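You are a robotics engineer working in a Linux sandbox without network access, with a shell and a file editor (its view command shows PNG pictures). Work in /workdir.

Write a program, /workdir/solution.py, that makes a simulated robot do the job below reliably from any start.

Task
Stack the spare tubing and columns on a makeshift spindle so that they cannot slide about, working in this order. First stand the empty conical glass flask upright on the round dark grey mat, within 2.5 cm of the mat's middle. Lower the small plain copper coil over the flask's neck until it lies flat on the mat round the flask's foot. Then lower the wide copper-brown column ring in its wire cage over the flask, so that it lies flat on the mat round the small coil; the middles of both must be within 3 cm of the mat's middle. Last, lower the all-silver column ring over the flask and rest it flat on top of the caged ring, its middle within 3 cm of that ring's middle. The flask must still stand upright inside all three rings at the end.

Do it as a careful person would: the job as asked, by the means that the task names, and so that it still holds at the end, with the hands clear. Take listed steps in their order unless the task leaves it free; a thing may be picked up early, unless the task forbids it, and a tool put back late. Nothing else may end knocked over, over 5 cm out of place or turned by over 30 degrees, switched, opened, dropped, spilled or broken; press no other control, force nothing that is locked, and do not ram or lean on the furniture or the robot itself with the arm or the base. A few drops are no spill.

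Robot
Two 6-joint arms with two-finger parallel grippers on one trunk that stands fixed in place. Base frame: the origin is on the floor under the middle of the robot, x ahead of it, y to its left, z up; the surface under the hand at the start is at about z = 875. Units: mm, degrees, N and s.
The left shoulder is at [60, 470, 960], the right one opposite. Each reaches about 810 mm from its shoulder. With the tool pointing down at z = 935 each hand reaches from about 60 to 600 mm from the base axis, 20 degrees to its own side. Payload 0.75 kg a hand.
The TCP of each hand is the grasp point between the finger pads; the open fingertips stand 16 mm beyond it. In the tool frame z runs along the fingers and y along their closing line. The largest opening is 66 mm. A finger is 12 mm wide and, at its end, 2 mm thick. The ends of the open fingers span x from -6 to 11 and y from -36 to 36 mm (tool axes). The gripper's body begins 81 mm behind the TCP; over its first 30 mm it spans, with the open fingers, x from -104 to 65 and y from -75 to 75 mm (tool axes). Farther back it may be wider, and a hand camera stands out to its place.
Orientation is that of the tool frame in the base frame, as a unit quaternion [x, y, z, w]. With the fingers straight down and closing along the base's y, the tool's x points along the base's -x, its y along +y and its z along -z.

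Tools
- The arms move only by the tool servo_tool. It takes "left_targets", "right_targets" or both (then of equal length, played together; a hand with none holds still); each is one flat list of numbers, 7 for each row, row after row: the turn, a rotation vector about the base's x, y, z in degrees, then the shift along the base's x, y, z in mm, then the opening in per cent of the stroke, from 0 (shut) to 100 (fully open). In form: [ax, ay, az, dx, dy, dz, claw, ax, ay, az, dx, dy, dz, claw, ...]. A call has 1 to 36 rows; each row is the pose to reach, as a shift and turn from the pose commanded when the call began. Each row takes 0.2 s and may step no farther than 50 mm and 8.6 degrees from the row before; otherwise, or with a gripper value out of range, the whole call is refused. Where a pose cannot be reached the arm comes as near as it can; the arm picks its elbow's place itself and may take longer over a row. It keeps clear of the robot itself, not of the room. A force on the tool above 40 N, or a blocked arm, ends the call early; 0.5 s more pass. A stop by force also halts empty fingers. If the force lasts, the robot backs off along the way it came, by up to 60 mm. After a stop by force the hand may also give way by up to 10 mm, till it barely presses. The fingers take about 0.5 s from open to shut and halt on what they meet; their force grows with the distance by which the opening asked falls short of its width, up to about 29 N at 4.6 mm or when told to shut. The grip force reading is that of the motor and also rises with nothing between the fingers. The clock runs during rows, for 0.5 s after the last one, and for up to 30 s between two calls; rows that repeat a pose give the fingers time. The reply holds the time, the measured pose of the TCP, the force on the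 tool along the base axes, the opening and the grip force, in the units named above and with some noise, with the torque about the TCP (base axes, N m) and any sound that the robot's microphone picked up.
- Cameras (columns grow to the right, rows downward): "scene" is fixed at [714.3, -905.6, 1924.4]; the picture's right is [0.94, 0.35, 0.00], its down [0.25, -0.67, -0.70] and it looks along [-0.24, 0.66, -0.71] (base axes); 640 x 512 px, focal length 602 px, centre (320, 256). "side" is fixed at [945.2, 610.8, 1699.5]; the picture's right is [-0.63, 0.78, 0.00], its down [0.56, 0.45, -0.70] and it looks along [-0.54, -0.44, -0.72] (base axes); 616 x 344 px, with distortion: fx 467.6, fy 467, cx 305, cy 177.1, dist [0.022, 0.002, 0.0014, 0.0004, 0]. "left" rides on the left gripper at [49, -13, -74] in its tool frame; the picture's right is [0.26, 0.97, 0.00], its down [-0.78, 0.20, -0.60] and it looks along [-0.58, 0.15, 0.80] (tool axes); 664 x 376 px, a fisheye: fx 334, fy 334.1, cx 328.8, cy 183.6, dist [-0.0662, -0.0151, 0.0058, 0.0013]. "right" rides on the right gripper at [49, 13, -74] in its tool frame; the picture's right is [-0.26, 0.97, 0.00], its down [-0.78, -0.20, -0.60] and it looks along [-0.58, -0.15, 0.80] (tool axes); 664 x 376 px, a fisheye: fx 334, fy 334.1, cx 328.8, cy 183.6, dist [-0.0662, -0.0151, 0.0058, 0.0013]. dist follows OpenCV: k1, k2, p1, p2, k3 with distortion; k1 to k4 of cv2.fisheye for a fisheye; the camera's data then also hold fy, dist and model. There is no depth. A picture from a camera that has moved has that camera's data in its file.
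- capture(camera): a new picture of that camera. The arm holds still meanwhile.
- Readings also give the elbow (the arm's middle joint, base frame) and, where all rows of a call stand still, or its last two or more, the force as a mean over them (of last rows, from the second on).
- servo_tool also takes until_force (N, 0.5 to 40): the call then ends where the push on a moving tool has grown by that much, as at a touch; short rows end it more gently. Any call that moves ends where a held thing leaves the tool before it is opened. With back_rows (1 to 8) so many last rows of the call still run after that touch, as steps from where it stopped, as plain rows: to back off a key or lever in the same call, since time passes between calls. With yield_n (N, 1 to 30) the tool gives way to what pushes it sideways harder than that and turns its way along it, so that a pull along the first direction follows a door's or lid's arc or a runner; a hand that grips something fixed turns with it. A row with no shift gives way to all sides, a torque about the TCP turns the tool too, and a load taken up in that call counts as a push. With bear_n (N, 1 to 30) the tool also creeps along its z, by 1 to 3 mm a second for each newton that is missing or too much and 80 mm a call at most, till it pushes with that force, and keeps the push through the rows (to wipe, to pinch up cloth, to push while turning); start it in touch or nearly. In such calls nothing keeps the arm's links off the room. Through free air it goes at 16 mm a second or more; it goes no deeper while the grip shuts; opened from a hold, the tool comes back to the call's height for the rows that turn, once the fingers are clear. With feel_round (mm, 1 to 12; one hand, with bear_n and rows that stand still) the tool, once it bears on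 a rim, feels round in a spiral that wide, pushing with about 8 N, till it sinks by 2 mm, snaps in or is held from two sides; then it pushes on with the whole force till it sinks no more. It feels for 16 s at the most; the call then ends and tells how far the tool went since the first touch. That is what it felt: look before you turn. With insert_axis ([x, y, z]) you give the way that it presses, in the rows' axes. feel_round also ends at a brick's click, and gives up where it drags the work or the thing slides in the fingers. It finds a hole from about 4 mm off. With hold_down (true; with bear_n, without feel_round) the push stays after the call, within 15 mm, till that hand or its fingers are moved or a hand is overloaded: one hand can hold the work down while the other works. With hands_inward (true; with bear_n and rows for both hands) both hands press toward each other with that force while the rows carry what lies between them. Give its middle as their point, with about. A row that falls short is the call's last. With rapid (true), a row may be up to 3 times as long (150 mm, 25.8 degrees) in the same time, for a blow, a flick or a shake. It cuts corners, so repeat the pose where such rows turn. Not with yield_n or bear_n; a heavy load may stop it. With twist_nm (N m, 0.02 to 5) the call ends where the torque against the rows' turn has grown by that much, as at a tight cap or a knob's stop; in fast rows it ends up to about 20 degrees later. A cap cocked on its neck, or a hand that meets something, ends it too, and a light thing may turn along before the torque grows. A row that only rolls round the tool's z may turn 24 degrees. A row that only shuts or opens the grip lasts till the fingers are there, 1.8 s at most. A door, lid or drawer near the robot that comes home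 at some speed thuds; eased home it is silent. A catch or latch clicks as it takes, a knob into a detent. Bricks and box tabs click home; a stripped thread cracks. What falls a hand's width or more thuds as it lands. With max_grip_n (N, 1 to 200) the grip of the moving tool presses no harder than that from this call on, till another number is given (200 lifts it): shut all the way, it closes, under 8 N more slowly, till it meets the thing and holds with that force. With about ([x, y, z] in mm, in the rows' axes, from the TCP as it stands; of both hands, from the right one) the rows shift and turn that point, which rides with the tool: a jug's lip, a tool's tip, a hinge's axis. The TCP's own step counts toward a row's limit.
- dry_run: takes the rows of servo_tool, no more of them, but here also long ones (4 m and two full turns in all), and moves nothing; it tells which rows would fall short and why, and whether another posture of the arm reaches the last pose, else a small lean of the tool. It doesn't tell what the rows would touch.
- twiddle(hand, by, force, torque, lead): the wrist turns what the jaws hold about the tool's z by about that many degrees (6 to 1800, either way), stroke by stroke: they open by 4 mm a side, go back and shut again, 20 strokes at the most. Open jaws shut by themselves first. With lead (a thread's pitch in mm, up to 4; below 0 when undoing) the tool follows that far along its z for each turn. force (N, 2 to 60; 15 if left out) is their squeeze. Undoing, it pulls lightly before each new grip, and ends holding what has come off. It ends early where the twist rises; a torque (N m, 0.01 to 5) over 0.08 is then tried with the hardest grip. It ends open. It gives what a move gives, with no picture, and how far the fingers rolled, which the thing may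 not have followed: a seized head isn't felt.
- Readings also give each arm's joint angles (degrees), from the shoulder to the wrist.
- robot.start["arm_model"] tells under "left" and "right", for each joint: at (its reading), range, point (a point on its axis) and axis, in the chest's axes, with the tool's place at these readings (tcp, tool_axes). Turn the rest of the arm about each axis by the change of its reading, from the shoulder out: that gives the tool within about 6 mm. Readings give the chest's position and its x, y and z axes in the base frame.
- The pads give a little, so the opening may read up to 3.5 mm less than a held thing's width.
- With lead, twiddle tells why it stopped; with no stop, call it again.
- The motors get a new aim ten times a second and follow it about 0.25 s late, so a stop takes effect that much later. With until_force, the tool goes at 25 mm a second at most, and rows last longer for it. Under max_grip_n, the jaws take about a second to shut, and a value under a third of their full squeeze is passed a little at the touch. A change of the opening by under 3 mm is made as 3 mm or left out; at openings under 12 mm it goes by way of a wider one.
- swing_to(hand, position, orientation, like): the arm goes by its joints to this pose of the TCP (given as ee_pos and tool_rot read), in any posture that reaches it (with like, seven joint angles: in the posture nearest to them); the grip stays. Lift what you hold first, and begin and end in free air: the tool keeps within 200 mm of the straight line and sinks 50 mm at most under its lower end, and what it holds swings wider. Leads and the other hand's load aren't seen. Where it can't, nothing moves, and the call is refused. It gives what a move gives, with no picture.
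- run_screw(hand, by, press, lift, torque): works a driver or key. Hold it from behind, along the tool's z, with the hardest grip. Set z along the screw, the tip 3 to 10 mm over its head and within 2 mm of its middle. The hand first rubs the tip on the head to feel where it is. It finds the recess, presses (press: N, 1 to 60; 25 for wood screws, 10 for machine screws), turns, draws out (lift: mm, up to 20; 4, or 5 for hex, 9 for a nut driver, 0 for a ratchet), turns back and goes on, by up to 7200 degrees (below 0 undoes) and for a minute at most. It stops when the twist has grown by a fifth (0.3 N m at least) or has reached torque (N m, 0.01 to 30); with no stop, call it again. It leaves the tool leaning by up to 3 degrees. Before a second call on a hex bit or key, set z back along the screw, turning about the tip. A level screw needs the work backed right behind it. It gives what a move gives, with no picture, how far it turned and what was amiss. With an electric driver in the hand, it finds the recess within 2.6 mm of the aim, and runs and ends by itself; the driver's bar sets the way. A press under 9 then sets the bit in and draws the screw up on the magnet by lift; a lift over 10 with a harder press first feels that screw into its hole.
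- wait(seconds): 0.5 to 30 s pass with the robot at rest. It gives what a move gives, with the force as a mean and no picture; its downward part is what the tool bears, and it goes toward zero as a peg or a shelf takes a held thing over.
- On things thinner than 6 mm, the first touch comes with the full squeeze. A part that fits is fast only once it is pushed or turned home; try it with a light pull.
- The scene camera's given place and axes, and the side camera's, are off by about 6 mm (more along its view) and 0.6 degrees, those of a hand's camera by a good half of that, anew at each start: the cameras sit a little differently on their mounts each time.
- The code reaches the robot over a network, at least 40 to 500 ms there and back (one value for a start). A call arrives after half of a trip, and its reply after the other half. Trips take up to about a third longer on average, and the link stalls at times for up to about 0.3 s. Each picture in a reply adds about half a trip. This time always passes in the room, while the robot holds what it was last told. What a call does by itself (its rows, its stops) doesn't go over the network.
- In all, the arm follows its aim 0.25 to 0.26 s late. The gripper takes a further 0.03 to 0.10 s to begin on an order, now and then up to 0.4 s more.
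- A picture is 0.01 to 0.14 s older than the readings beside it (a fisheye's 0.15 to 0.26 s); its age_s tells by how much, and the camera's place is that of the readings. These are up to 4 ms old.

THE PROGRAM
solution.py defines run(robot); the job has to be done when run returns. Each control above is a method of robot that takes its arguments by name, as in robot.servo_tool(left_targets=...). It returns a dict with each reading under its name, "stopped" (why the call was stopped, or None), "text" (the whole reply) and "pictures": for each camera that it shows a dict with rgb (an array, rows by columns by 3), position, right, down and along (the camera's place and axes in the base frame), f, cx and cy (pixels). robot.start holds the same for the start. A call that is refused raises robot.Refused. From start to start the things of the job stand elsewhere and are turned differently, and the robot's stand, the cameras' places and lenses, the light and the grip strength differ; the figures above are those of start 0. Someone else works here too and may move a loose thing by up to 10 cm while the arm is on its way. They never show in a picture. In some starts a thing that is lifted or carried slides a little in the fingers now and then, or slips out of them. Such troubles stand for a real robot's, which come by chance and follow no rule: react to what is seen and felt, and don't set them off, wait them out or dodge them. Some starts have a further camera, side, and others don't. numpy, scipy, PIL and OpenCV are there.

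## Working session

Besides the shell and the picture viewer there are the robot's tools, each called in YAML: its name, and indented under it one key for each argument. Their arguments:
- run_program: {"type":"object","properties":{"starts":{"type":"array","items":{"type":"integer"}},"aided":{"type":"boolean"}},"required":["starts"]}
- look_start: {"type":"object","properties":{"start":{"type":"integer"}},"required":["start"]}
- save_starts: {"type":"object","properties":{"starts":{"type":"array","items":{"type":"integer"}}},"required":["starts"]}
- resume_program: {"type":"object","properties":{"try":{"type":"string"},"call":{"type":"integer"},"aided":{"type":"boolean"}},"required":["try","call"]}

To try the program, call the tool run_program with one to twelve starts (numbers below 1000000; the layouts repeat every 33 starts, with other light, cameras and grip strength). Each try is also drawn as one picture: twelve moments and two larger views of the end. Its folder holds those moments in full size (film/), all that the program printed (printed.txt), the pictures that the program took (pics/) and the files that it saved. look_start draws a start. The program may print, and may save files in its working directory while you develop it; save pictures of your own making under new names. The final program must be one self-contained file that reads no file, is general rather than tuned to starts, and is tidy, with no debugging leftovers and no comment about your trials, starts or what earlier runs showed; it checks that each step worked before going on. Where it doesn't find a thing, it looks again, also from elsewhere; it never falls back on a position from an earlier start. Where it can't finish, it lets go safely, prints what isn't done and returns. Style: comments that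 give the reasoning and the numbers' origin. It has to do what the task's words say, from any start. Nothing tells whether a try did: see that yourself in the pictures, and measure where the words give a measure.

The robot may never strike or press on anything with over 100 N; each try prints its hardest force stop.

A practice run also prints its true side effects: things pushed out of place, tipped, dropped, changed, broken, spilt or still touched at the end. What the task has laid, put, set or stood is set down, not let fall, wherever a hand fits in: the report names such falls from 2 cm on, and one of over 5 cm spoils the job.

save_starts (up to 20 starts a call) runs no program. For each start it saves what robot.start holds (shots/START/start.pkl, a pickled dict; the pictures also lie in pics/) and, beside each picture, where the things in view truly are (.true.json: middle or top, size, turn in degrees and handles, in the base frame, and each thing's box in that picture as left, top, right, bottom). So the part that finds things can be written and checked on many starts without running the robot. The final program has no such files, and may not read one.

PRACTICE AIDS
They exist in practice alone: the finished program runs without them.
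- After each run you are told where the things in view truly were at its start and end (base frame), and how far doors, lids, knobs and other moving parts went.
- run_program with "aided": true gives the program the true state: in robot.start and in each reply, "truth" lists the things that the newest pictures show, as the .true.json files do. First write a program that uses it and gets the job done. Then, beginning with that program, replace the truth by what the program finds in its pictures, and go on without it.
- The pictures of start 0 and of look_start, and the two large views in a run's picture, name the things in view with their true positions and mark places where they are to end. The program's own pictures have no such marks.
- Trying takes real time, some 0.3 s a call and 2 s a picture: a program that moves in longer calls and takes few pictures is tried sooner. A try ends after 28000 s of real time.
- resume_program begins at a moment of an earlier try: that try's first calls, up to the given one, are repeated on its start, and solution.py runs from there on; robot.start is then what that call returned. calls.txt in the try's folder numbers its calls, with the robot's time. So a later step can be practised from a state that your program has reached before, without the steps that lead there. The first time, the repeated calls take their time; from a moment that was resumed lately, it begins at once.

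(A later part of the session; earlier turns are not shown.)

```bash
cd /workdir; sed -n 1,420p dev/sol.py
```

```text
"""Stand the flask on the mat, then lower the coil, the caged ring and the silver ring over it.

Seeing: each thing is a few circles of known size.  Their outline is drawn into a picture and
moved until it lies on the picture's edges, which gives the thing's place and tilt from one view.
The fixed cameras tell roughly where things are; everything that has to be exact is measured with
the hand's camera, the held thing and its goal in the same picture, so that the errors of the
arm's readings cancel.

Units are mm and degrees, in the base frame.  A thing's place is the middle of its underside.
"""
from dataclasses import dataclass

import cv2
import numpy as np
from scipy.spatial.transform import Rotation

UP = np.array([0.0, 0.0, 1.0])
BENCH = 875.0
BENCH_AREA = np.array([[200.0, -700.0], [680.0, 700.0]])  # all that the hands can reach of it
TRAVEL = BENCH + 160  # TCP height at which the whole hand clears the flask and the racks


@dataclass(frozen=True)
class Kind:
    label: str
    radius: float
    height: float
    wall: float = 0  # radius at which the fingers pinch it (0: across its axis)
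    width: float = 0  # what the opening reads when they do
    grip_height: float = 0  # height of the pinched spot above the underside
    grip_depth: float = 0  # how far beyond the TCP that spot lies between the pads
    lean: float = 0  # the hand leans back by this much, about its closing line
    opening: float = 0  # opening on the way in


# The gripper's body begins 97 mm above the fingertips and the flask is 106 mm tall, so an upright
# hand could not take a ring down to the mat.  Leaning by 35 degrees moves the body past the neck,
# points the hand's camera straight down and adds reach.  All are taken deep, so that a slide does
# not lose them: the fingertips' lowest corner ends 5 to 9 mm above a ring's underside.
KINDS = {
    "mat": Kind("mat", 110, 3),
    "flask": Kind("flask", 31, 106, 0, 25, 89, 2, 45, 58),
    "coil": Kind("copper coil", 55, 16, 51, 6, 14.5, 10, 35, 38),
    "cage": Kind("caged ring", 87, 34, 76, 14.5, 23, 4, 35, 44),
    "silver": Kind("silver ring", 85, 34, 79.5, 8, 22, 4, 35, 38),
}
ORDER = ("flask", "coil", "cage", "silver")
RESTS_AT = {"flask": 3, "coil": 3, "cage": 3, "silver": 37}  # in the stack, above the bench


class Setback(Exception):
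    """A step did not work, but may when it is tried again."""


# ---------------------------------------------------------------------------------- geometry

def unit(v):
    return v / np.linalg.norm(v, axis=-1, keepdims=True)


def turn(vector):
    """Rotation matrix of a rotation vector in degrees."""
    return Rotation.from_rotvec(vector, degrees=True).as_matrix()


def turn_vector(matrix):
    return Rotation.from_matrix(matrix).as_rotvec(degrees=True)


def about_z(angle):
    c, s = np.cos(np.radians(angle)), np.sin(np.radians(angle))
    return np.array([[c, -s, 0], [s, c, 0], [0, 0, 1]])


def about_y(angle):
    c, s = np.cos(np.radians(angle)), np.sin(np.radians(angle))
    return np.array([[c, 0, s], [0, 1, 0], [-s, 0, c]])


def between(a, b):
    """The shortest turn, as a rotation vector, that takes direction a to direction b."""
    axis = np.cross(a, b)
    size = np.linalg.norm(axis)
    return axis / (size + 1e-12) * np.degrees(np.arctan2(size, a @ b))


def apart(a, b):
    """Distance as seen from above."""
    return np.linalg.norm((a - b)[..., :2], axis=-1)


def at_height(place, z):
    return np.array([place[0], place[1], z])


@dataclass
class Pose:
    place: np.ndarray
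    axes: np.ndarray
    match: float = 0.0  # how well the visible part of the outline lies on edges, 0 to about 0.6
    seen: float = 0.0  # share of the outline that is in view

    @property
    def tilt(self):
        return np.linalg.norm(between(self.axes[:, 2], UP))

    @property
    def evidence(self):
        return self.match * self.seen

    def moved(self, place, axes):
        """This pose, given in the frame (place, axes), in that frame's parent."""
        return Pose(place + axes @ self.place, axes @ self.axes, self.match, self.seen)

    def within(self, place, axes):
        return Pose((self.place - place) @ axes, axes.T @ self.axes, self.match, self.seen)


# ------------------------------------------------------------------------------------ seeing

# For each kind of edge: the channel it shows in, the contrast (grey levels) under which it fades
# out, the smoothing along it (pixels), and the number of directions told apart in steps of 22.5
# degrees (16 where it matters which side is the brighter one).
CUES = {
    "wire": ("white", 8, 1.5, 8),
    "copper": ("copper", 8, 2.0, 16),
    "bright": ("white", 12, 2.0, 16),
    "step": ("grey", 2, 3.5, 8),
}
PIXELS_PER_MM = 1.4  # near edges are sought in a shrunk picture, where a wire is about 3 px wide


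class View:
    """A picture with its camera, and maps of where edges of each kind and direction lie."""

    def __init__(self, picture):
        self.origin = np.array(picture["position"], float)
        axes = np.array([picture["right"], picture["down"], picture["along"]], float).T
        self.axes = Rotation.from_matrix(axes).as_matrix()
        self.focal = np.float32([picture["f"], picture.get("fy", picture["f"])])
        self.middle = np.float32([picture["cx"], picture["cy"]])
        self.dist = picture.get("dist")
        self.fisheye = picture.get("model") == "fisheye"
        rgb = np.float32(picture["rgb"])
        self.rows, self.cols = rgb.shape[:2]

        # Bench, robot and floor are grey, so the dull pixels tell the colour cast.
        sample = rgb[::4, ::4].reshape(-1, 3)
        high, low = sample.max(1), sample.min(1)
        dull = sample[(low > 20) & (high < 130) & (high < 1.6 * low)]
        if len(dull) > 100:
            rgb = rgb / np.median(dull / dull.mean(1, keepdims=True), 0)
        red, green, blue = np.moveaxis(rgb, 2, 0)
        # Seen from straight above, a lamp can bleach copper to white, so there white counts too.
        self.channels = {"grey": (red + green + blue) / 3,
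                         "white": (green + 2 * blue) / 3,  # steel and glass are bright, copper dark
                         "copper": np.maximum(red - blue * (0.5 if self.fisheye else 1), 0)}

        self.visible = np.zeros((self.rows, self.cols), np.float32)
        self.visible[3:-3, 3:-3] = 1
        if self.fisheye:  # black beyond its image circle
            v, u = np.mgrid[:self.rows, :self.cols]
            self.visible[np.hypot(u - self.middle[0], v - self.middle[1]) > 0.985 * self.focal[0]] = 0
        self.maps = {}

    def project(self, points):
        x, y, z = np.moveaxis(np.float32((points - self.origin) @ self.axes), -1, 0)
        if self.fisheye:
            k1, k2, k3, k4 = map(float, self.dist)
            r = np.hypot(x, y) + 1e-6
            angle = np.arctan2(r, z)
            a2 = np.minimum(angle * angle, 2)
            scale = angle * (1 + a2 * (k1 + a2 * (k2 + a2 * (k3 + a2 * k4)))) / r
            x, y = x * scale, y * scale
        else:
            x, y = x / np.maximum(z, 1), y / np.maximum(z, 1)
            if self.dist is not None:
                k1, k2, p1, p2, k3 = map(float, self.dist)
                r2 = np.minimum(x * x + y * y, 2)
                scale = 1 + r2 * (k1 + r2 * (k2 + r2 * k3))
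                x, y = (x * scale + 2 * p1 * x * y + p2 * (r2 + 2 * x * x),
                        y * scale + 2 * p2 * x * y + p1 * (r2 + 2 * y * y))
        return np.stack([x, y], -1) * self.focal + self.middle

    def rotate(self, rotation, pivot):
        self.origin = pivot + rotation @ (self.origin - pivot)
        self.axes = rotation @ self.axes

    def hide(self, corners):
        """Ignore what a convex body with these corners covers."""
        share = np.linspace(0, 1, 6)[:, None, None, None]  # straight edges bend in a fisheye
        points = corners[:, None] * share + corners[None] * (1 - share)
        cv2.fillConvexPoly(self.visible, cv2.convexHull(np.int32(self.project(points.reshape(-1, 3)))), 0)
        self.maps = {}

    def edges(self, cue, level, blur):
        """One map for each direction, in the picture shrunk by sqrt(2) ** level.

        With blur None, an edge reads near 1 whatever its contrast.  Otherwise that map is blurred
        and its local mean taken off, so that mere clutter scores nothing.
        """
        key = (cue, level, blur)
        if key not in self.maps:
            size = tuple(round(n / 2 ** (level / 2)) for n in (self.cols, self.rows))
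            visible = np.float32(cv2.resize(self.visible, size, interpolation=cv2.INTER_AREA) > 0.99)
            visible[:2] = visible[-2:] = 0
            if blur is None:
                image = cv2.resize(self.channels[CUES[cue][0]], size, interpolation=cv2.INTER_AREA)
                maps = [edge_map(image, cue, 22.5 * way) for way in range(CUES[cue][3])]
            else:
                window = (2 * int(3 * blur + 6) + 1,) * 2
                maps = [((cv2.GaussianBlur(m, (0, 0), blur) if blur else m) - cv2.blur(m, window))
                        * float(np.hypot(1, 0.6 * blur)) for m in self.edges(cue, level, None)]
            self.maps[key] = np.array(maps) * visible
        return self.maps[key]


def edge_map(image, cue, direction):
    _, floor, along, _ = CUES[cue]
    c, s = np.cos(np.radians(direction)), np.sin(np.radians(direction))
    v, u = np.mgrid[-5:6, -5:6]

    def stroke(offset):
        kernel = np.exp(-0.5 * (((u * c + v * s - offset) / 0.65) ** 2 + ((v * c - u * s) / along) ** 2))
        return np.float32(kernel / kernel.sum())

    if cue == "wire":  # brighter than both of its sides
        line = cv2.filter2D(image, -1, stroke(0)[1:-1, 1:-1])
        sides = [cv2.warpAffine(line, np.array([[1, 0, d * c], [0, 1, d * s]]), line.shape[::-1],
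                                borderMode=cv2.BORDER_REPLICATE) for d in (-2, 2)]
        strength = line - np.maximum(*sides)
    else:
        strength = cv2.filter2D(image, -1, stroke(1) - stroke(-1))
    strength = np.abs(strength) if cue == "step" else np.maximum(strength, 0)
    return strength / (cv2.dilate(strength, np.ones((5, 5), np.uint8)) + floor)


def hoop(radius, z, count=53, radius_y=None):
    """Points and tangents of a level circle or ellipse."""
    angle = (np.arange(count) + 0.5) * 2 * np.pi / count
    a, b, c, s = radius, radius_y or radius, np.cos(angle), np.sin(angle)
    return np.stack([a * c, b * s, z + 0 * c], 1), unit(np.stack([-a * s, b * c, 0 * c], 1))


def band_edges(cue, radii, heights, tube, eye, weights, count=53):
    """Outer and inner silhouette of a wound band whose corner turns have these radii and heights."""
    corners = np.array([hoop(r, z, count)[0] for r in radii for z in heights])
    tangents = hoop(1, 0, count)[1]
    parts = []
    for side, weight in zip((1, -1), weights):
        outward = unit(np.cross(corners.mean(0) - eye, tangents)) * side
        farthest = np.argmax(np.sum(corners * outward, 2), 0)
        parts.append((cue, corners[farthest, np.arange(count)] + tube * outward, tangents * side, weight))
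    return parts


def outline(name, eye):
    """What shows of a thing from this eye (in the thing's frame): (cue, points, tangents, weight).

    The sizes are the things' own, measured in pictures from known distances.
    """
    def facing(points, tangents):  # +1 where the eye looks square at a wall's outside, -1 its inside
        return np.sum(unit(eye - points) * np.cross(tangents, UP), 1)

    if name == "mat":  # slightly oval
        return [("step", *hoop(100.7, 2, 120, 109.7), 1)]
    if name == "flask":  # of the glass only the foot's rim and the lip stand out
        return [("wire", *hoop(28.9, 1.3, 40), 1), ("wire", *hoop(12.75, 103.6, 28), 1)]
    if name == "coil":
        return band_edges("copper", (49.65, 52.95), (1.6, 13.4), 1.6, eye, (1, 0.6))
    if name == "cage":  # two wire hoops on top, two below where the winding does not hide them
        parts = band_edges("copper", (74, 82.5), (4, 30), 0, eye, (0.5, 0.5), 31)
        for radius, side in ((71.4, -1), (85, 1)):
            points, tangents = hoop(radius, 1.2)
            shows = side * facing(points, tangents) > 0.15
            parts += [("wire", *hoop(radius, 33.3), 1), ("wire", points[shows], tangents[shows], 0.6)]
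        return parts
    heights = 5 + 6.15 * np.arange(4)  # the silver ring's turns, told apart only from near and aside
    parts = band_edges("bright", (79.7,), heights, 1.4, eye, (1, 1))
    for z in heights:
        points, tangents = hoop(79.7, z)
        shows = np.abs(facing(points, tangents)) > np.maximum(0.5, np.linalg.norm(eye - points, axis=1) / 500)
        parts.append(("wire", points[shows], tangents[shows], 0.5))
    return parts


class Probes:
    """A thing's outline as sample points in one view, good for poses near the given one."""

    def __init__(self, view, name, place, axes):
        self.view, self.groups = view, []
        points, weights, normals = [], [], []
        for cue, part, tangents, weight in outline(name, (view.origin - place) @ axes):
            world, along = place + part @ axes.T, tangents @ axes.T
            normal = unit(view.project(world + along) - view.project(world - along))[:, ::-1] * [1, -1]
            way = np.round(np.arctan2(normal[:, 1], normal[:, 0]) * 8 / np.pi).astype(int) % CUES[cue][3]
            scale = view.focal[0] / np.linalg.norm(world - view.origin, axis=1) / PIXELS_PER_MM
            levels = np.clip(np.round(2 * np.log2(scale)), 0, 4).astype(int)
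            self.groups += [(cue, level, len(weights) + np.flatnonzero(levels == level), way[levels == level])
                            for level in set(levels.tolist())]
            points.append(part)
            normals.append(normal * 2 ** (levels[:, None] / 2))
            weights += [weight] * len(part)
        self.points, self.normals = np.vstack(points), np.float32(np.vstack(normals))
        self.weights = np.float32(weights) / np.float32(sum(weights))

    def pixels(self, places, axes):
        return self.view.project(places[..., None, :] + self.points @ np.swapaxes(axes, -1, -2))

    def read(self, pixels, blur):
        values = np.empty(pixels.shape[:2], np.float32)
        for cue, level, index, way in self.groups:
            maps = self.view.edges(cue, level, blur)
            _, rows, cols = maps.shape
            u = (pixels[:, index, 0] + 0.5) * (cols / self.view.cols) - 0.5
            v = np.clip((pixels[:, index, 1] + 0.5) * (rows / self.view.rows) - 0.5, 0, rows - 1)
            values[:, index] = cv2.remap(maps.reshape(-1, cols), u, v + np.float32(way * rows), cv2.INTER_LINEAR)
        return values

    def score(self, places, axes, blur):
        return self.read(self.pixels(places, axes), blur) @ self.weights

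    def seen(self, place, axes):
        visible = cv2.remap(self.view.visible, self.pixels(place, axes)[None], None, cv2.INTER_NEAREST)
        return float(visible[0] @ self.weights)


def doubt(lever, tip, swing=0.0, shift=1.0, slide=0.0, spin=0.0):
    """How far a guessed pose may be off, as a matrix from six unit normals to shift and turn.

    The thing may tip and swing (degrees) about a pivot from which it lies at `lever`, shift any
    way, slide level (mm) and spin about its own axis.  All are standard deviations.
    """
    causes = np.zeros((6, 9))
    causes[:3, :3] = np.cross(np.diag(np.radians([tip, tip, swing])), lever).T
    causes[3:5, :2] = np.eye(2) * tip
    causes[:3, 3:6] = np.diag([np.hypot(shift, slide)] * 2 + [shift])
    causes[3:, 6:] = np.diag([0.05, 0.05, spin + 0.05])
    return np.linalg.cholesky(causes @ causes.T)


def fit(view, name, guess, spread, tries=1500):
    """The pose near the guess at which the outline lies best on the picture's edges."""
    def poses(z):
        x = z @ spread.T
        return guess.place + x[:, :3], turn(x[:, 3:] * [1, 1, 0]) @ guess.axes @ turn(x[:, 3:] * [0, 0, 1])

    # Parallel wires make many near misses, so many starts are drawn and the best followed together.
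    z = np.random.default_rng(0).normal(0, 1.2, (tries, 6))
    z[0] = 0
    probes = Probes(view, name, guess.place, guess.axes)
    z = z[[0, *np.argsort(-probes.score(*poses(z), 3))[:max(6, tries // 40)]]]
    for reaches, keep in (((4, 3, 3, 2, 2, 2, 1.5, 1.5, 1.5, 1, 1, 1), 6),
                          ((2, 1.5, 1.5, 1, 1, 1, 1, 1, 0.75, 0.75, 0.75), 1)):
        places, axes = poses(z[0] + 0.1 * np.eye(7, 6, -1))
        probes = Probes(view, name, places[0], axes[0])
        pixels = probes.pixels(places, axes)
        slopes = np.sum((pixels[1:] - pixels[0]) * probes.normals, 2) / np.sum(probes.normals ** 2, 1) / 0.1
        for reach in reaches:
            # Each probe is pulled across its edge to what lies within reach; least squares does the rest.
            steps = np.linspace(-2 * reach, 2 * reach, int(4 * reach) + 1, dtype=np.float32)
            pixels = probes.pixels(*poses(z)) + steps[:, None, None, None] * probes.normals
            pull = probes.read(pixels.reshape(-1, *pixels.shape[2:]), None).reshape(pixels.shape[:3]) ** 3
            pull *= np.exp(-0.5 * (steps / reach) ** 2)[:, None, None]
            total = pull.sum(0)
            offset = np.tensordot(steps, pull, 1) / (total + 1e-6)
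            weight = total / (total + 0.15) * probes.weights * 600 / reach ** 2
            stiffness = (slopes * weight[:, None]) @ slopes.T + np.eye(6)
            z = z + 1.6 * np.linalg.solve(stiffness, ((weight * offset) @ slopes.T - z)[..., None])[..., 0]
        z = z[np.argsort(0.0005 * np.sum(z * z, 1) - probes.score(*poses(z), 0))[:keep]]
    places, axes = poses(z)
    probes = Probes(view, name, places[0], axes[0])
    seen = probes.seen(places[0], axes[0])
    return Pose(places[0], axes[0], float(probes.score(places, axes, 0)[0]) / max(seen, 0.2), seen)


def search(view, name, area, z, count):
    """The likeliest places of a thing that lies flat at height z within an area, best first."""
    distance = np.linalg.norm(at_height(area.mean(0), z) - view.origin)
    step = max(3.0, 1.6 * distance / view.focal[0])  # under two pixels
    blur = 2 if view.fisheye else 0.8  # a hand's camera is aimed less exactly; blur drowns faint edges
    n = max(8, int(0.12 * distance / step))  # the outline hardly changes over a tile this wide
    offsets = (np.arange(n) - (n - 1) / 2) * step
    tile = np.array([(x, y, 0) for x in offsets for y in offsets])
    places, spins, scores = [], [], []
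    for x in np.arange(area[0, 0], area[1, 0], n * step) + n * step / 2:
        for y in np.arange(area[0, 1], area[1, 1], n * step) + n * step / 2:
            for spin in range(0, 180, 30) if name == "mat" else (0,):
                middle, axes = np.array([x, y, z]), about_z(spin)
                places.append(middle + tile)
                spins += [spin] * len(tile)
                scores.append(Probes(view, name, middle, axes).score(middle + tile, axes, blur))
    places, scores = np.vstack(places), np.concatenate(scores)
    best = []
    for _ in range(count):
        i = np.argmax(scores)
        best.append(Pose(places[i], about_z(spins[i])))
        scores[apart(places, places[i]) < 20] = -1
    return best


# -------------------------------------------------------------------------------------- arms

UPPER_ARM, FOREARM, WRIST = 305.8, 300.0, 199.7  # link lengths, from the arm model
SHOULDER_OFFSET = 11.2  # the upper arm's slant at a shoulder reading of 0
FRICTION = np.array([0.1, 0.85, 0.35, 0.1, 0.1, 0.1])  # each joint stops this far short of its aim
FINGERS_DOWN = np.diag([-1.0, 1.0, -1.0])
STROKE = 66.0
FULL_STRETCH = 598  # shoulder to wrist, of 606 mm
TOUCH = 9.5  # N upward on the hand; on a free way down, friction alone shows as up to 8.5

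# Corners of one finger in tool axes, y counted from its pad, as the hand's camera shows it.
FINGER = np.array([(x, y, z) for z, xs, ys in ((17, (-4, 10), (-1, 3)), (-25, (-22, 20), (2, 24)),
                                               (-45, (-32, 31), (4, 31)), (-58, (-32, 31), (5, 31)),
                                               (-75, (-24, 24), (6, 31))) for x in xs for y in ys], float)
# What sticks out of the open hand: fingertips, finger roots, the rail's ends and the two cameras.
HAND = np.array([(x, side * y, z) for side in (1, -1) for x, y, z in (
    (0, 26, 16), (-30, 55, -45), (30, 55, -45), (-20, 83, -81), (20, 83, -81),
    (-104, 25, -81), (-60, 25, -81), (65, 30, -74))], float)
```

```bash
cd /workdir; sed -n 420,800p dev/sol.py
```

```text
class Arm:
    """One arm.  Its orientations are the true ones, as far as its camera has told them."""

    def __init__(self, robot, side):
        self.robot, self.side = robot, side
        self.sign = 1 if side == "left" else -1
        self.shoulder = np.array([60.0, 470.0 * self.sign, 960.0])
        self.skew = np.eye(3)  # from the hand's orientation as read to the true one, in tool axes
        self.camera_ahead = 0.0  # the camera truly sits so much farther along its view than its data say
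        self.sightings = 0
        self.last_way = np.zeros(6)  # the way each joint last turned
        self.opening = STROKE
        self.take_readings(robot.start)

    def take_readings(self, reply):
        self.place = np.array(reply[self.side + "_ee_pos"], float)
        self.read_axes = Rotation.from_quat(reply[self.side + "_tool_rot"]).as_matrix()
        self.width = reply[self.side + "_width"]
        self.push = reply[self.side + "_force"][2]

    @property
    def axes(self):
        return self.read_axes @ self.skew

    def stretch(self, place, axes):
        """Distance from the shoulder to the wrist."""
        return np.linalg.norm(place - WRIST * (axes @ self.skew.T)[:, 2] - self.shoulder)

    def joints(self, place, axes):
        axes = axes @ self.skew.T
        wrist = place - WRIST * axes[:, 2] - self.shoulder
        cosine = (wrist @ wrist - UPPER_ARM ** 2 - FOREARM ** 2) / (2 * UPPER_ARM * FOREARM)
        bend = np.arccos(np.clip(cosine, -1, 1))
        slant = (np.arctan2(np.hypot(*wrist[:2]), wrist[2])
                 - np.arctan2(FOREARM * np.sin(bend), UPPER_ARM + FOREARM * np.cos(bend)))
        arm = np.degrees([np.arctan2(wrist[1], wrist[0]), slant, bend])
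        m = (about_z(arm[0]) @ about_y(arm[1] + arm[2])).T @ axes
        return np.append(arm, np.degrees([np.arctan2(m[1, 2], m[0, 2]), np.arccos(np.clip(m[2, 2], -1, 1)),
                                          np.arctan2(m[2, 1], -m[2, 0])]))

    def reading_at(self, q):
        upper = about_z(q[0]) @ about_y(q[1])
        fore = upper @ about_y(q[2])
        axes = fore @ about_z(q[3]) @ about_y(q[4]) @ about_z(q[5])
        return self.shoulder + UPPER_ARM * upper[:, 2] + FOREARM * fore[:, 2] + WRIST * axes[:, 2], axes

    def servo(self, rows, **options):
        reply = self.robot.servo_tool(**{self.side + "_targets": np.ravel(rows).tolist()}, **options)
        self.take_readings(reply)
        if reply["stopped"]:
            self.last_way = np.zeros(6)
            raise Setback(f"the {self.side} arm was stopped: {reply['stopped']}")

    def follow(self, path):
        """Go through poses.  Each joint's aim leads by its friction, so that it arrives."""
        for first in range(0, len(path), 30):
            last = self.joints(self.place, self.axes)
            origin, origin_axes = self.reading_at(last + FRICTION * self.last_way)
            rows = []
            for place, axes in path[first:first + 30]:
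                q = self.joints(place, axes)
                turns = np.abs(q - last) > 0.12
                self.last_way, last = np.where(turns, np.sign(q - last), self.last_way), np.where(turns, q, last)
                aim, aim_axes = self.reading_at(q + FRICTION * self.last_way)
                rows.append([*turn_vector(aim_axes @ origin_axes.T), *(aim - origin), 100 * self.opening / STROKE])
            self.servo(rows + rows[-1:])  # the repeated row lets the hand come to rest for a picture
            if np.linalg.norm(self.place - place) > 40:  # soft joints leave 15 mm at most
                self.last_way = np.zeros(6)
                raise Setback(f"the {self.side} arm cannot go that way")

    def line(self, place, axes, step, carried):
        """Poses on the straight way to a pose; `carried` (tool axes) is the point that keeps to it."""
        start, start_axes = self.place + self.axes @ carried, self.axes
        # Turn about the vertical the way round that keeps the hand's last joint within its range.
        change = self.joints(place, axes) - self.joints(self.place, start_axes)
        wanted = change[0] - change[5]
        yaw = np.degrees(np.arctan2(*axes[1::-1, 1]) - np.arctan2(*start_axes[1::-1, 1]))
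        yaw += 360 * np.round((wanted - yaw) / 360)
        rest = turn_vector(about_z(-yaw) @ axes @ start_axes.T)
        shift = place + axes @ carried - start
        angle = np.hypot(yaw, np.linalg.norm(rest))
        length = np.linalg.norm(shift) + np.radians(angle) * np.linalg.norm(carried)
        count = int(max(length / step, angle / 6)) + 1
        path = []
        for share in np.arange(1, count + 1) / count:
            turned = about_z(share * yaw) @ turn(share * rest) @ start_axes
            path.append((start + share * shift - turned @ carried, turned))
        return path

    def move(self, place, axes=None, step=25, carried=np.zeros(3)):
        self.follow(self.line(place, self.axes if axes is None else axes, step, carried))

    def settle(self, place, axes, step=25, within=2.5):
        """Move, and make up for what the soft joints leave undone, unless the hand meets something."""
        for _ in range(3):
            self.move(place, axes, step)
            miss = np.linalg.norm(self.place - place)
            if miss < within or (self.push > TOUCH and self.place[2] > place[2]):
                break
        if miss > 10:
            raise Setback(f"the {self.side} hand stays {miss:.0f} mm short of its aim")

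    def feel_down(self, place, axes):
        """Go down in small steps until the hand is borne near a pose; tell how far above it that is."""
        gap = self.place[2] - place[2]
        for _ in range(int(max(gap, 0) / 2) + 6):
            if gap < -7 or self.push > TOUCH + 5 * (gap > 3):  # heights are known to about 3 mm
                break
            before = gap
            self.move(at_height(place, self.place[2] - 3.5), axes)
            gap = self.place[2] - place[2]
            if gap < 2 and before - gap < 1:
                break
        return gap

    def within_reach(self, place, axes):
        """This place, drawn toward the shoulder as far as the arm needs."""
        while self.stretch(place, axes) > FULL_STRETCH and apart(place, self.shoulder) > 100:
            place = place + 3 * unit(at_height(self.shoulder - place, 0))
        return place

    def rise(self, z, step=25):
        if self.place[2] < z - 5:
            self.move(self.within_reach(at_height(self.place, z), self.axes), step=step)

    def grip(self, opening):
        # A limit over the gripper's own force keeps the full squeeze, but makes the jaws shut gently.
        self.opening = min(opening, STROKE)
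        self.servo([[0, 0, 0, 0, 0, 0, 100 * self.opening / STROKE]] * 3, max_grip_n=40)

    def look(self):
        view = View(self.robot.capture(camera=self.side)["pictures"][self.side])
        view.origin += self.camera_ahead * view.axes[:, 2]
        view.rotate(self.axes @ self.read_axes.T, self.place)
        for side in (1, -1):
            view.hide(self.place + ((FINGER + [0, self.width / 2, 0]) * [1, side, 1]) @ self.axes.T)
        return view

    def level_by(self, view, pose):
        """Take the tilt of a thing that lies flat as the hand's own error, and correct both."""
        fix = turn(between(pose.axes[:, 2], UP))
        self.skew = self.read_axes.T @ fix @ self.axes
        view.rotate(fix, self.place)
        return pose.moved(self.place - fix @ self.place, fix)

    def range_by(self, view, pose):
        """Take the height of a thing on the bench as the camera's error, and correct both.

        Along its view the camera's place is off by up to 10 mm, the arm's height by about 3, so
        the error is averaged over the sightings and a fifth of it is left to the arm.
        """
        self.sightings += 1
        step = np.clip(pose.place[2] - BENCH, -12, 12) * 0.8 / self.sightings
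        self.camera_ahead += step
        return pose.moved(step * view.axes[:, 2], np.eye(3))

    def usual_hold(self, name):
        """Pose of a thing in the tool frame when it is held as intended.

        The pads' middle line lies at x = 2.  A ring lies on the side away from the hand's camera,
        which leaves the camera a free view of it.
        """
        kind = KINDS[name]
        axes = (FINGERS_DOWN @ about_y(kind.lean)).T
        pinched = np.array([2, self.sign * kind.wall, kind.grip_depth])
        return Pose(pinched - kind.grip_height * axes[:, 2], axes)

    def strain(self, place, axes, spare):
        """Cost of a pose: low in the middle of the arm's range, infinite outside it.

        The hand keeps to one half of its roll: on the way to the other, the wrist bends too far.
        """
        stretch, q = self.stretch(place, axes), self.joints(place, axes)
        if stretch > FULL_STRETCH - spare or not (10 < self.sign * q[5] < 165 and abs(q[3]) < 80 and 15 < q[4] < 110):
            return np.inf
        return ((max(stretch - 470, 0) / 80) ** 2 + (max(350 - stretch, 0) / 60) ** 2
                + (max(abs(q[5]) - 130, 0) / 50) ** 2)


def hand_pose(hold, place, azimuth):
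    """Pose of the hand at which a thing with this hold stands level at a place."""
    axes = about_z(azimuth) @ FINGERS_DOWN @ turn(between(hold.axes[:, 2], -UP))
    return place - axes @ hold.place, axes


# --------------------------------------------------------------------------------------- job

# A thing's own outline matches with 0.3 to 0.6 where it lies free, and with 0.2 or so deep in the
# stack.  Clutter stays under 0.2 at a given place, but a wide search turns up some with 0.3.
FAIR_MATCH, GOOD_MATCH, SURE_MATCH = 0.15, 0.22, 0.32
# A carried thing passes this far over the others, and a little farther over the bench: the arm
# sags by up to 12 mm on a long way, and the thing may slide down in the fingers by 20.
HEADROOM = 34
OVER_LIP = 106 + 15  # above the flask's foot: a ring's underside just before it is threaded on
# What each thing is centred on and how far off it may end: the task's figures less 3 mm for measuring.
CENTRED_ON = {"flask": ("mat", 22), "coil": ("mat", 27), "cage": ("mat", 27), "silver": ("cage", 27)}


def found(pose, match=GOOD_MATCH):
    return pose.match > match and pose.seen > 0.17


def lying_at(place, z=BENCH):
    return Pose(at_height(place, z), np.eye(3))


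class Job:
    def __init__(self, robot):
        self.robot = robot
        self.arms = [Arm(robot, "left"), Arm(robot, "right")]
        self.things = {}  # name: its pose when it was last seen
        self.lost = set(KINDS)  # what has to be looked for
        self.in_vain = []  # (name, place) where a hand's camera looked and did not find it
        self.astray = set()  # what has fallen, and so may lean on something
        self.pile = []  # what has been put in the stack, from the bottom
        self.sound = 0  # how many of those have been seen to lie right
        self.held = None  # (arm, name, pose in the tool frame)
        self.fumbles = 0  # setbacks since the held thing was picked up

    def free_arms(self):
        return [arm for arm in self.arms if self.held is None or arm is not self.held[0]]

    # ------------------------------------------------------------------------------ finding

    def survey(self):
        """Find what is lost, roughly, with the fixed cameras."""
        for arm in reversed(self.free_arms()):
            self.park(arm)
        views = [View(self.robot.capture(camera=camera)["pictures"][camera])
                 for camera in ("scene", "side") if camera in self.robot.start["pictures"]]
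        for name in [name for name in KINDS if name in self.lost]:
            spread = doubt(UP, 0, shift=1, slide=4, spin=10 * (name == "mat"))
            hits = [fit(view, name, guess, spread, 100)
                    for view in views for guess in search(view, name, BENCH_AREA, BENCH, 6)]
            hits = [hit for hit in hits if self.could_be(name, hit)
                    and all(apart(hit.place, place) > 25 for n, place in self.in_vain if n == name)]
            if hits:  # a place that both cameras agree on, within their errors, counts for more
                best = max(hits, key=lambda a: a.evidence + max(
                    (b.evidence for b in hits if b is not a and apart(a.place, b.place) < 40), default=0) / 2)
                if best.evidence > 0.17:
                    self.things[name] = Pose(at_height(best.place, BENCH), best.axes, best.match, best.seen)
                    self.lost.remove(name)

    def sweep(self):
        """Look for what is still lost with the hands' cameras: where it last was, then all over the bench."""
        last = [self.things[name].place for name in KINDS if name in self.lost and name in self.things]
        for arm in self.arms:
            places = [place for place in last if arm.sign * place[1] >= 0]
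            for place in places + [(400, arm.sign * y) for y in (90, 290, 490)]:
                if self.lost:
                    spot = lying_at(place)
                    view = self.look_down(arm, spot.place, 150)
                    for name in [name for name in KINDS if name in self.lost]:
                        pose = self.find_near(view, name, spot, 170)
                        if found(pose, SURE_MATCH) and self.could_be(name, pose):
                            self.things[name] = arm.level_by(view, pose)
                            self.lost.remove(name)

    def could_be(self, name, pose):
        """A find has to lie on the bench, and not be the other of the two big rings, which look alike."""
        other = {"silver": "cage", "cage": "silver"}.get(name)
        if other and other not in self.lost and apart(pose.place, self.things[other].place) < 25:
            return False
        return (abs(pose.place[2] - BENCH) < 20
                and np.all(BENCH_AREA[0] < pose.place[:2]) and np.all(pose.place[:2] < BENCH_AREA[1]))

    def miss(self, name):
        """A thing is not where it was thought to be, so what lies loose may have been mixed up."""
        self.in_vain.append((name, self.things[name].place))
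        self.lost |= {name} | {n for n in ORDER if n not in self.pile and self.held is None}
        return Setback(f"the {KINDS[name].label} is not under the hand")

    def refind(self, view, name, guess, tip=3.0, slide=6.0, shift=4.0):
        """Fit a thing that should lie flat near a guess; `tip` is the doubt in the camera's aim."""
        spread = doubt(guess.place - view.origin, tip, shift=shift, slide=slide, spin=12 * (name == "mat"))
        return fit(view, name, guess, spread)

    def find_near(self, view, name, guess, within=130):
        """The same, where the thing may have been pushed aside since."""
        pose = self.refind(view, name, guess, slide=10)
        if not found(pose, SURE_MATCH):
            area = guess.place[:2] + np.array([[-within], [within]])
            others = [self.refind(view, name, hit) for hit in search(view, name, area, guess.place[2], 3)]
            pose = max([pose] + [p for p in others if found(p, SURE_MATCH) and self.could_be(name, p)],
                       key=lambda p: p.match * min(p.seen, 0.4))
        return pose

    def look_down(self, arm, place, lift):
        """A view from straight above a place, between the open fingers, `lift` over the flask's neck."""
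        bearing = np.degrees(np.arctan2(*(place - arm.shoulder)[1::-1]))
        target, axes = hand_pose(arm.usual_hold("flask"), place + lift * UP, bearing - 140 * arm.sign)
        self.make_way(arm)
        arm.rise(TRAVEL)
        arm.opening = STROKE
        arm.move(arm.within_reach(target, axes), axes)
        return arm.look()

    def sight(self, arm, name):
        """Measure a thing that lies below the hand."""
        view = arm.look()
        pose = self.find_near(view, name, self.things[name])
        flat = name not in self.astray and name not in self.pile
        if not flat:
            leaning = fit(view, name, pose, doubt(UP, 7, shift=8, slide=4), 4000)
            pose = leaning if leaning.match > pose.match + 0.04 else pose
        if not found(pose):
            raise self.miss(name)
        self.things[name] = arm.range_by(view, arm.level_by(view, pose)) if flat else pose
        return self.things[name]

    def check_hold(self, view, spread=None):
        """Measure how the held thing sits in the fingers now, and blank it out of the view."""
        arm, name, hold = self.held
        kind = KINDS[name]
        if arm.width < kind.width / 2:
            raise Setback(f"the {kind.label} is not in the fingers")
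        guess = hold.moved(arm.place, arm.axes)
        lever = guess.place - arm.place
        pose = fit(view, name, guess, doubt(lever, 0.5, swing=1, shift=0.5) if spread is None else spread)
        if pose.match < 0.85 * hold.match:  # it may have slid; a near miss must not be taken for that
            slid = fit(view, name, guess, doubt(lever, 6, swing=6, shift=6), 4000)
            pose = slid if found(slid) and slid.match > pose.match + 0.05 else pose
        pose.match = max(pose.match, 0.9 * hold.match)
        self.held = (arm, name, pose.within(arm.place, arm.axes))
        if kind.wall:
            wall = np.array([hoop(kind.wall + r, z, 24)[0] for r in (-7, 10) for z in (0, kind.height + 1)])
            for i in range(24):
                view.hide(pose.place + wall[:, [i - 1, i]].reshape(-1, 3) @ pose.axes.T)
        else:
            view.hide(pose.place + hoop(16, kind.height - 2, 16)[0] @ pose.axes.T)

    def first_fault(self, arm, view):
        """Measure the whole stack; (how many things lie right from the bottom, what ails the next)."""
        flask = self.find_near(view, "flask", self.things["flask"])
        if not found(flask) or flask.tilt > 12:  # the hand's own tilt is known to 7 degrees
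            return 0, "is not seen standing upright"
        poses = {"flask": arm.level_by(view, flask)}
        for name in self.pile[1:]:
            guess = Pose(poses["flask"].place + (RESTS_AT[name] - 3) * UP, np.eye(3))
            poses[name] = self.refind(view, name, guess, tip=1, slide=8, shift=2)
        guess = Pose(poses["flask"].place - 3 * UP, self.things["mat"].axes)
        if "cage" in poses:  # the big rings may hide the mat's rim, and their own is easily taken for it
            for name in self.pile[2:]:
                view.hide(poses[name].place + np.vstack([hoop(89, z, 16)[0] for z in (0, 34)]))
            mat = self.refind(view, "mat", guess, tip=1, slide=8, shift=2)
            if found(mat, SURE_MATCH):
                poses["mat"] = mat
        else:
            poses["mat"] = self.find_near(view, "mat", guess)
            if not found(poses["mat"]):
                return 0, "is not seen to be on the mat"
        self.things.update((name, pose) for name, pose in poses.items() if found(pose, FAIR_MATCH))
        for count, name in enumerate(self.pile):
            pose, (base, allowed) = poses[name], CENTRED_ON[name]
            if not found(pose, FAIR_MATCH) or pose.tilt > 12:  # from above, tilt shows to some 7 degrees
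                return count, "is not seen lying flat round the flask"
            if base in poses and apart(pose.place, poses[base].place) > allowed:
                return count, f"is {apart(pose.place, poses[base].place):.0f} mm off the {KINDS[base].label}'s middle"
            if name == "cage" and apart(pose.place, poses["coil"].place) > 20:  # it has 15 mm of play
                return count, "rests on the coil"
        return len(self.pile), None

    def inspect(self, arm):
        """Check that the stack is as the task asks; a fault has to show in two views."""
        for lift in (110, 150):
            count, fault = self.first_fault(arm, self.look_down(arm, self.things["flask"].place, lift))
            if fault is None:
                break
        self.sound = count
        if fault:
            raise Setback(f"the {KINDS[self.pile[count]].label} {fault}")

    # ----------------------------------------------------------------------------- planning

    def plan(self, arm, name, hold, place, lift=60, spare=0):
        """(cost, azimuth) of the best way to hold a thing at a place and up to `lift` above it."""
        roll = arm.joints(arm.place, arm.axes)[5]
        others = [(pose.place, KINDS[other]) for other, pose in self.things.items() if other not in (name, "mat")]
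        options = []
```

```bash
cd /workdir; sed -n 800,1200p dev/sol.py
```

```text
        options = []
        for azimuth in range(0, 360, 5):
            low, axes = hand_pose(hold, place, azimuth)
            cost = arm.strain(low, axes, spare) + arm.strain(low + lift * UP, axes, spare)
            cost += abs(arm.joints(low, axes)[5] - roll) / 200
            points = low + HAND @ axes.T
            for middle, kind in others:
                if apart(middle, place) > 30:
                    beside = kind.radius + 30 - apart(points, middle)
                    above = middle[2] + kind.height + 20 - points[:, 2]
                    cost += (max(np.minimum(beside, above).max(), 0) / 10) ** 2
                elif kind.radius < KINDS[name].wall:  # a finger has to fit in between it and the ring
                    cost += (max(kind.radius + 20 - apart(low, middle), 0) / 4) ** 2
            # Racks and the press stand behind the things, so the hand keeps to the robot's side.
            cost += (max(points[:, 0].max() - place[0] - 30, 0) / 30) ** 2
            options.append((cost, azimuth))
        return min(options)

    def azimuth(self, arm, name, hold, place, lift=60):
        cost, azimuth = self.plan(arm, name, hold, place, lift)
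        if not np.isfinite(cost):
            raise Setback(f"the {arm.side} hand does not reach that far with the {KINDS[name].label}")
        return azimuth

    def cost(self, arm, name, place, lift=60):
        """As seen from afar, when 15 mm of reach are kept in hand for the error of the place."""
        return self.plan(arm, name, arm.usual_hold(name), place, lift, 15)[0]

    def goal(self, name):
        """Roughly where a thing belongs, and how far above that it has to get first."""
        if name == "flask":
            return at_height(self.things["mat"].place, BENCH + 3), HEADROOM
        return at_height(self.things["flask"].place, BENCH + RESTS_AT[name]), OVER_LIP + 3 - RESTS_AT[name]

    def free_place(self, name, arms):
        """A free spot off the mat, not far from the thing, that these arms reach."""
        mat, start, radius = self.things["mat"].place, self.things[name].place, KINDS[name].radius
        # The bench is known to be there, and clear of clutter, as far as the things themselves reach.
        near = min(pose.place[0] - KINDS[n].radius for n, pose in self.things.items())
        far = mat[0] + KINDS["mat"].radius
        options = []
        for distance in np.array([100, 120, 140, 220, 300, 340]) + radius:
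            for angle in range(0, 360, 10):
                place = at_height(mat + distance * about_z(angle)[:, 0], BENCH)
                if near < place[0] - radius and place[0] + radius < far and abs(place[1]) + radius < 620 and all(
                        apart(pose.place, place) > KINDS[n].radius + radius + 20
                        for n, pose in self.things.items() if n not in (name, "mat")):
                    cost = sum(self.cost(arm, name, place) for arm in arms) + apart(place, start) / 100
                    options.append((cost, *place))
        if not options or not np.isfinite(min(options)[0]):
            raise Setback(f"there is no free spot within reach for the {KINDS[name].label}")
        return np.array(min(options)[1:])

    def clear_height(self, place, axes):
        """The least height of the TCP at which the hand and what it holds clear all else here."""
        _, name, hold = self.held
        points, underside = HAND @ axes.T, axes @ hold.place
        heights = [BENCH + HEADROOM + 6 - underside[2]]
        for other, pose in self.things.items():
            # A place that the other hand or a fixed camera has measured may be off by 25 mm.
            top, radius = pose.place[2] + KINDS[other].height, KINDS[other].radius + 40
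            if other != name:
                heights.extend(top + 15 - points[apart(place + points, pose.place) < radius, 2])
                if apart(place + underside, pose.place) < radius + KINDS[name].radius:
                    heights.append(top + HEADROOM - underside[2])
        return max(heights)

    # ------------------------------------------------------------------------------- moving

    def park(self, arm):
        """Fold an arm in front of its shoulder, out of the other's way and the cameras' view."""
        place = arm.shoulder + [260, 0, 140]
        if np.linalg.norm(arm.place - place) > 60:
            arm.rise(TRAVEL)
            arm.move(place, about_z(-60 * arm.sign) @ FINGERS_DOWN, step=35)

    def make_way(self, arm):
        for other in self.arms:
            if other is not arm:
                self.park(other)

    def pick(self, arm, name):
        kind, hold = KINDS[name], arm.usual_hold(name)

        def grip_pose(azimuth):
            pose = self.things[name]
            target, axes = hand_pose(hold, pose.place, azimuth)
            if name == "silver" and name in self.pile:  # less deep, or the fingertips catch the cage too
                target = target + 9 * UP
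            return pose.place + turn(between(UP, pose.axes[:, 2])) @ (target - pose.place), axes

        self.make_way(arm)
        # Look from high up, from just above it and with the fingers round it: it may have been moved.
        for _ in range(5):
            arm.rise(TRAVEL)
            place = self.things[name].place
            nested = any(apart(place, self.things[n].place) < kind.wall for n in self.pile if n != name)
            arm.opening = kind.width + 18 if nested else kind.opening
            azimuth = self.azimuth(arm, name, hold, place)
            for height, allowed in ((None, 40), (45, 12), (0, 8)):
                aimed, (target, axes) = self.things[name].place, grip_pose(azimuth)
                if height is None:
                    arm.move(arm.within_reach(at_height(target, TRAVEL), axes), axes, step=35)
                else:
                    arm.settle(target + height * UP, axes, *((25, 5) if height else (12, 3)))
                if apart(self.sight(arm, name).place, aimed) > allowed:
                    break
            else:
                break
        else:
            raise Setback(f"the {kind.label} is not where it was seen a moment before")
        target, axes = grip_pose(azimuth)
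        if name == "coil":  # it is so low that the fingertips go right down, and only just off the bench again
            arm.feel_down(target - 4.5 * UP, axes)
            for _ in range(3):
                arm.move(at_height(target, arm.place[2] + 1.5), axes)
                if arm.push < 3:
                    break
        elif np.linalg.norm(target - arm.place) > 3:
            arm.settle(target, axes)
        pose = self.things[name]
        hold = pose.within(arm.place, arm.axes)
        arm.grip(0)
        if not kind.width / 2 < arm.width < kind.width + 12:
            raise Setback(f"the fingers shut to {arm.width:.0f} mm, which is not the {kind.label}")
        self.held, self.fumbles = (arm, name, hold), 0
        if name in self.pile:
            self.pile.remove(name)
        arm.move(arm.place + 15 * UP, step=8)
        # The pads turn a ring a little as they shut, until its wall lies flat between them.
        self.check_hold(arm.look(), doubt(pose.place - target, 2, swing=6, shift=3))

    def travel(self, place, azimuth):
        """Take the held thing to above a place, all the way no higher than it has to: it may slip."""
        arm, _, hold = self.held
        target, axes = hand_pose(hold, place, azimuth)
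        way = [(arm.place, arm.axes)] + arm.line(at_height(target, arm.place[2]), axes, 22, hold.place)
        heights = np.array([self.clear_height(*pose) for pose in way])
        heights = np.minimum(np.maximum.accumulate(heights), np.maximum.accumulate(heights[::-1])[::-1])
        path, z = [], arm.place[2]
        for (point, axes), here, ahead in zip(way, heights, [*heights[1:], heights[-1]]):
            z = max(here, z - 25) if path else z
            path.append((at_height(point, z), axes))
            while z < max(here, ahead - 10) - 1:  # straight up before what is in the way
                z = min(z + 25, max(here, ahead))
                path.append((at_height(point, z), axes))
        arm.follow([(arm.within_reach(point, axes), axes) for point, axes in path[1:]])

    def carry(self, place, azimuth, step):
        """Take the held thing straight to a place near by, level."""
        arm, _, hold = self.held
        arm.settle(*hand_pose(hold, place, azimuth), step, 4)

    def set_down(self, place, azimuth):
        """Lower the held thing until it is borne."""
        arm, name, hold = self.held
        self.carry(place + 9 * UP, azimuth, 10)
        gap = arm.feel_down(*hand_pose(hold, place, azimuth))
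        if gap > 8:
            raise Setback(f"the {KINDS[name].label} meets something {gap:.0f} mm above its place")

    def let_go(self, z):
        """Open the fingers round what now rests at this height, and draw them out."""
        arm, name, hold = self.held
        self.things[name], self.held = lying_at(hold.moved(arm.place, arm.axes).place, z), None
        self.astray.discard(name)
        arm.grip(arm.width + (20 if name == "flask" else 10))
        arm.move(arm.place + 45 * UP, step=12)
        arm.rise(TRAVEL + 20)

    def put_on_bench(self, place):
        arm, name, hold = self.held
        azimuth = self.azimuth(arm, name, hold, place)
        self.travel(place, azimuth)
        self.check_hold(arm.look())
        self.set_down(place, azimuth)
        self.let_go(BENCH)

    def put_aside(self):
        if self.held is not None:
            arm, name, hold = self.held
            self.things[name] = hold.moved(arm.place, arm.axes)
            self.put_on_bench(self.free_place(name, [arm]))

    def fetch(self, name):
        """Pick a thing up with a hand that can stack it; the other hand passes it on if need be."""
        take = [self.cost(arm, name, self.things[name].place) for arm in self.arms]
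        put = [self.cost(arm, name, *self.goal(name)) for arm in self.arms]
        giver = taker = self.arms[int(np.argmin(np.add(take, put)))]
        if not np.isfinite(np.add(take, put).min()):
            # Beyond the reach of both, the nearer hand has a try: the cost keeps some reach in hand.
            giver, taker = (min(zip(costs, [apart(arm.shoulder, place) for arm in self.arms], self.arms))[2]
                            for costs, place in ((take, self.things[name].place), (put, self.goal(name)[0])))
        if giver is not taker:
            spot = self.free_place(name, self.arms)
            self.pick(giver, name)
            self.put_on_bench(spot)
        self.pick(taker, name)

    def aim(self, name, view):
        """Exactly where the held thing belongs, as this view shows it."""
        arm, _, hold = self.held
        if name == "flask":
            return self.things["mat"].place + 3 * UP
        middle = flask = self.things["flask"].place
        if name != "coil":
            below = ORDER[ORDER.index(name) - 1]
            ring = self.refind(view, below, Pose(flask, np.eye(3)), tip=0.7, slide=7, shift=1.5)
            if not found(ring):
                raise Setback(f"the {KINDS[below].label} is not seen round the flask")
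            if name == "silver":
                return at_height(ring.place, flask[2] + KINDS["cage"].height)
            middle = (flask + ring.place) / 2
        # The coil has 17 mm of play round the foot, the caged ring 15 round the coil.  Part of it goes
        # to the finger inside, and part to the gripper's rail, which passes 12 mm behind the neck.
        outward = -np.sign(hold.place[1]) * arm.axes[:, 1]
        backward = unit(at_height(-arm.axes[:, 2], 0))
        return at_height(middle + 4 * outward + 5 * backward, flask[2])

    def stack(self):
        """Put the held thing in its place in the stack."""
        arm, name, _ = self.held
        anchor = "mat" if name == "flask" else "flask"
        # Stop short, back from the goal and toward the fingers by these shares of a ring's radius (for
        # the flask, of the coil's): from there neither the held thing nor the fingers hide much of it.
        radius = KINDS[name].wall or KINDS["coil"].wall
        for back, aside in ((0.85, 0.55), (0.75, 0.7)) * 2:
            aimed, lift = self.goal(name)
            azimuth = self.azimuth(arm, name, self.held[2], aimed, lift)
            self.travel(aimed + radius * about_z(azimuth) @ [back, -arm.sign * aside, 0], azimuth)
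            view = arm.look()
            self.check_hold(view)
            pose = self.find_near(view, anchor, self.things[anchor])
            if found(pose):
                pose = arm.level_by(view, pose)
                moved = apart(pose.place, aimed) > 35  # the two hands' measurements differ by up to 25
                if moved and anchor == "flask":
                    raise Setback("the flask has been moved from its place on the mat")
                self.things[anchor] = pose
                if not moved:
                    break
        else:
            raise self.miss(anchor)
        place = self.aim(name, view)
        if name != "flask":
            foot = self.things["flask"].place[2]
            self.carry(at_height(place, foot + OVER_LIP), azimuth, 25)
            # Look once more with the ring round the neck, where there is still much room.
            self.carry(at_height(place, foot + 58), azimuth, 15)
            view = arm.look()
            self.check_hold(view)
            place = self.aim(name, view)
        self.set_down(place, azimuth)
        self.pile.append(name)
        self.fumbles = 0
        self.let_go(place[2])
        self.inspect(arm)

    # ------------------------------------------------------------------------- the whole job

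    def work(self):
        """Go on from the present state until the stack stands."""
        while self.sound < len(ORDER):
            name = ORDER[self.sound]
            if self.lost:
                self.survey()
            if self.lost or self.fumbles > 1 or (self.held is not None and self.held[1] != name):
                self.put_aside()
            if self.lost:
                self.sweep()
            for needed in ("mat", "flask", name):
                if needed in self.lost:
                    raise Setback(f"the {KINDS[needed].label} is nowhere to be seen")
            if self.pile and self.fumbles > 1:  # what kept the thing from its place may be a fault in the stack
                self.fumbles = 0
                self.inspect(min(self.arms, key=lambda arm: apart(arm.shoulder, self.things["flask"].place)))
            elif self.pile[self.sound + 1:]:  # what lies over a misplaced thing has to come off first
                self.fetch(self.pile[-1])
            else:
                if self.held is None:
                    self.fetch(name)
                self.stack()

    def take_stock(self):
        """After a setback: let what has fallen come to rest, and draw an empty hand clear."""
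        reply = self.robot.wait(seconds=1)
        for arm in self.arms:
            arm.take_readings(reply)
        if self.held is not None:
            arm, name, hold = self.held
            self.fumbles += 1
            if arm.width < KINDS[name].width / 2:
                self.things[name], self.held = lying_at(hold.moved(arm.place, arm.axes).place), None
                self.astray.add(name)
        for arm in self.free_arms():
            if arm.place[2] < TRAVEL - 20:
                arm.grip(arm.width + 10)
                arm.rise(TRAVEL, step=15)

    def lower_here(self):
        """The last resort for a held thing: straight down until it is borne."""
        if self.held is not None:
            arm, _, hold = self.held
            arm.feel_down(arm.place - (hold.moved(arm.place, arm.axes).place[2] - BENCH) * UP, arm.axes)
            self.let_go(BENCH)

    def withdraw(self):
        for arm in self.free_arms():
            self.park(arm)


def run(robot):
    job, setbacks = Job(robot), []

    def attempt(*steps):
        try:
            for step in steps:
                step()
            return True
        except (Setback, robot.Refused) as why:
            print("Setback:", why)
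            setbacks.append("".join(filter(str.isalpha, str(why))))  # the same, whatever the figures
            return False

    done = attempt(job.work)
    # The same setback over and over will not go away, and each new try is a risk to what stands.
    while not done and len(setbacks) < 16 and setbacks.count(setbacks[-1]) < 4:
        done = attempt(job.take_stock, job.work)
    if not done and not attempt(job.take_stock, job.put_aside):
        attempt(job.take_stock, job.lower_here)
    attempt(job.withdraw)
    if done:
        print("The stack stands.")
    else:
        print("Not done, or not seen to be right:", ", ".join(KINDS[name].label for name in ORDER[job.sound:]))
```

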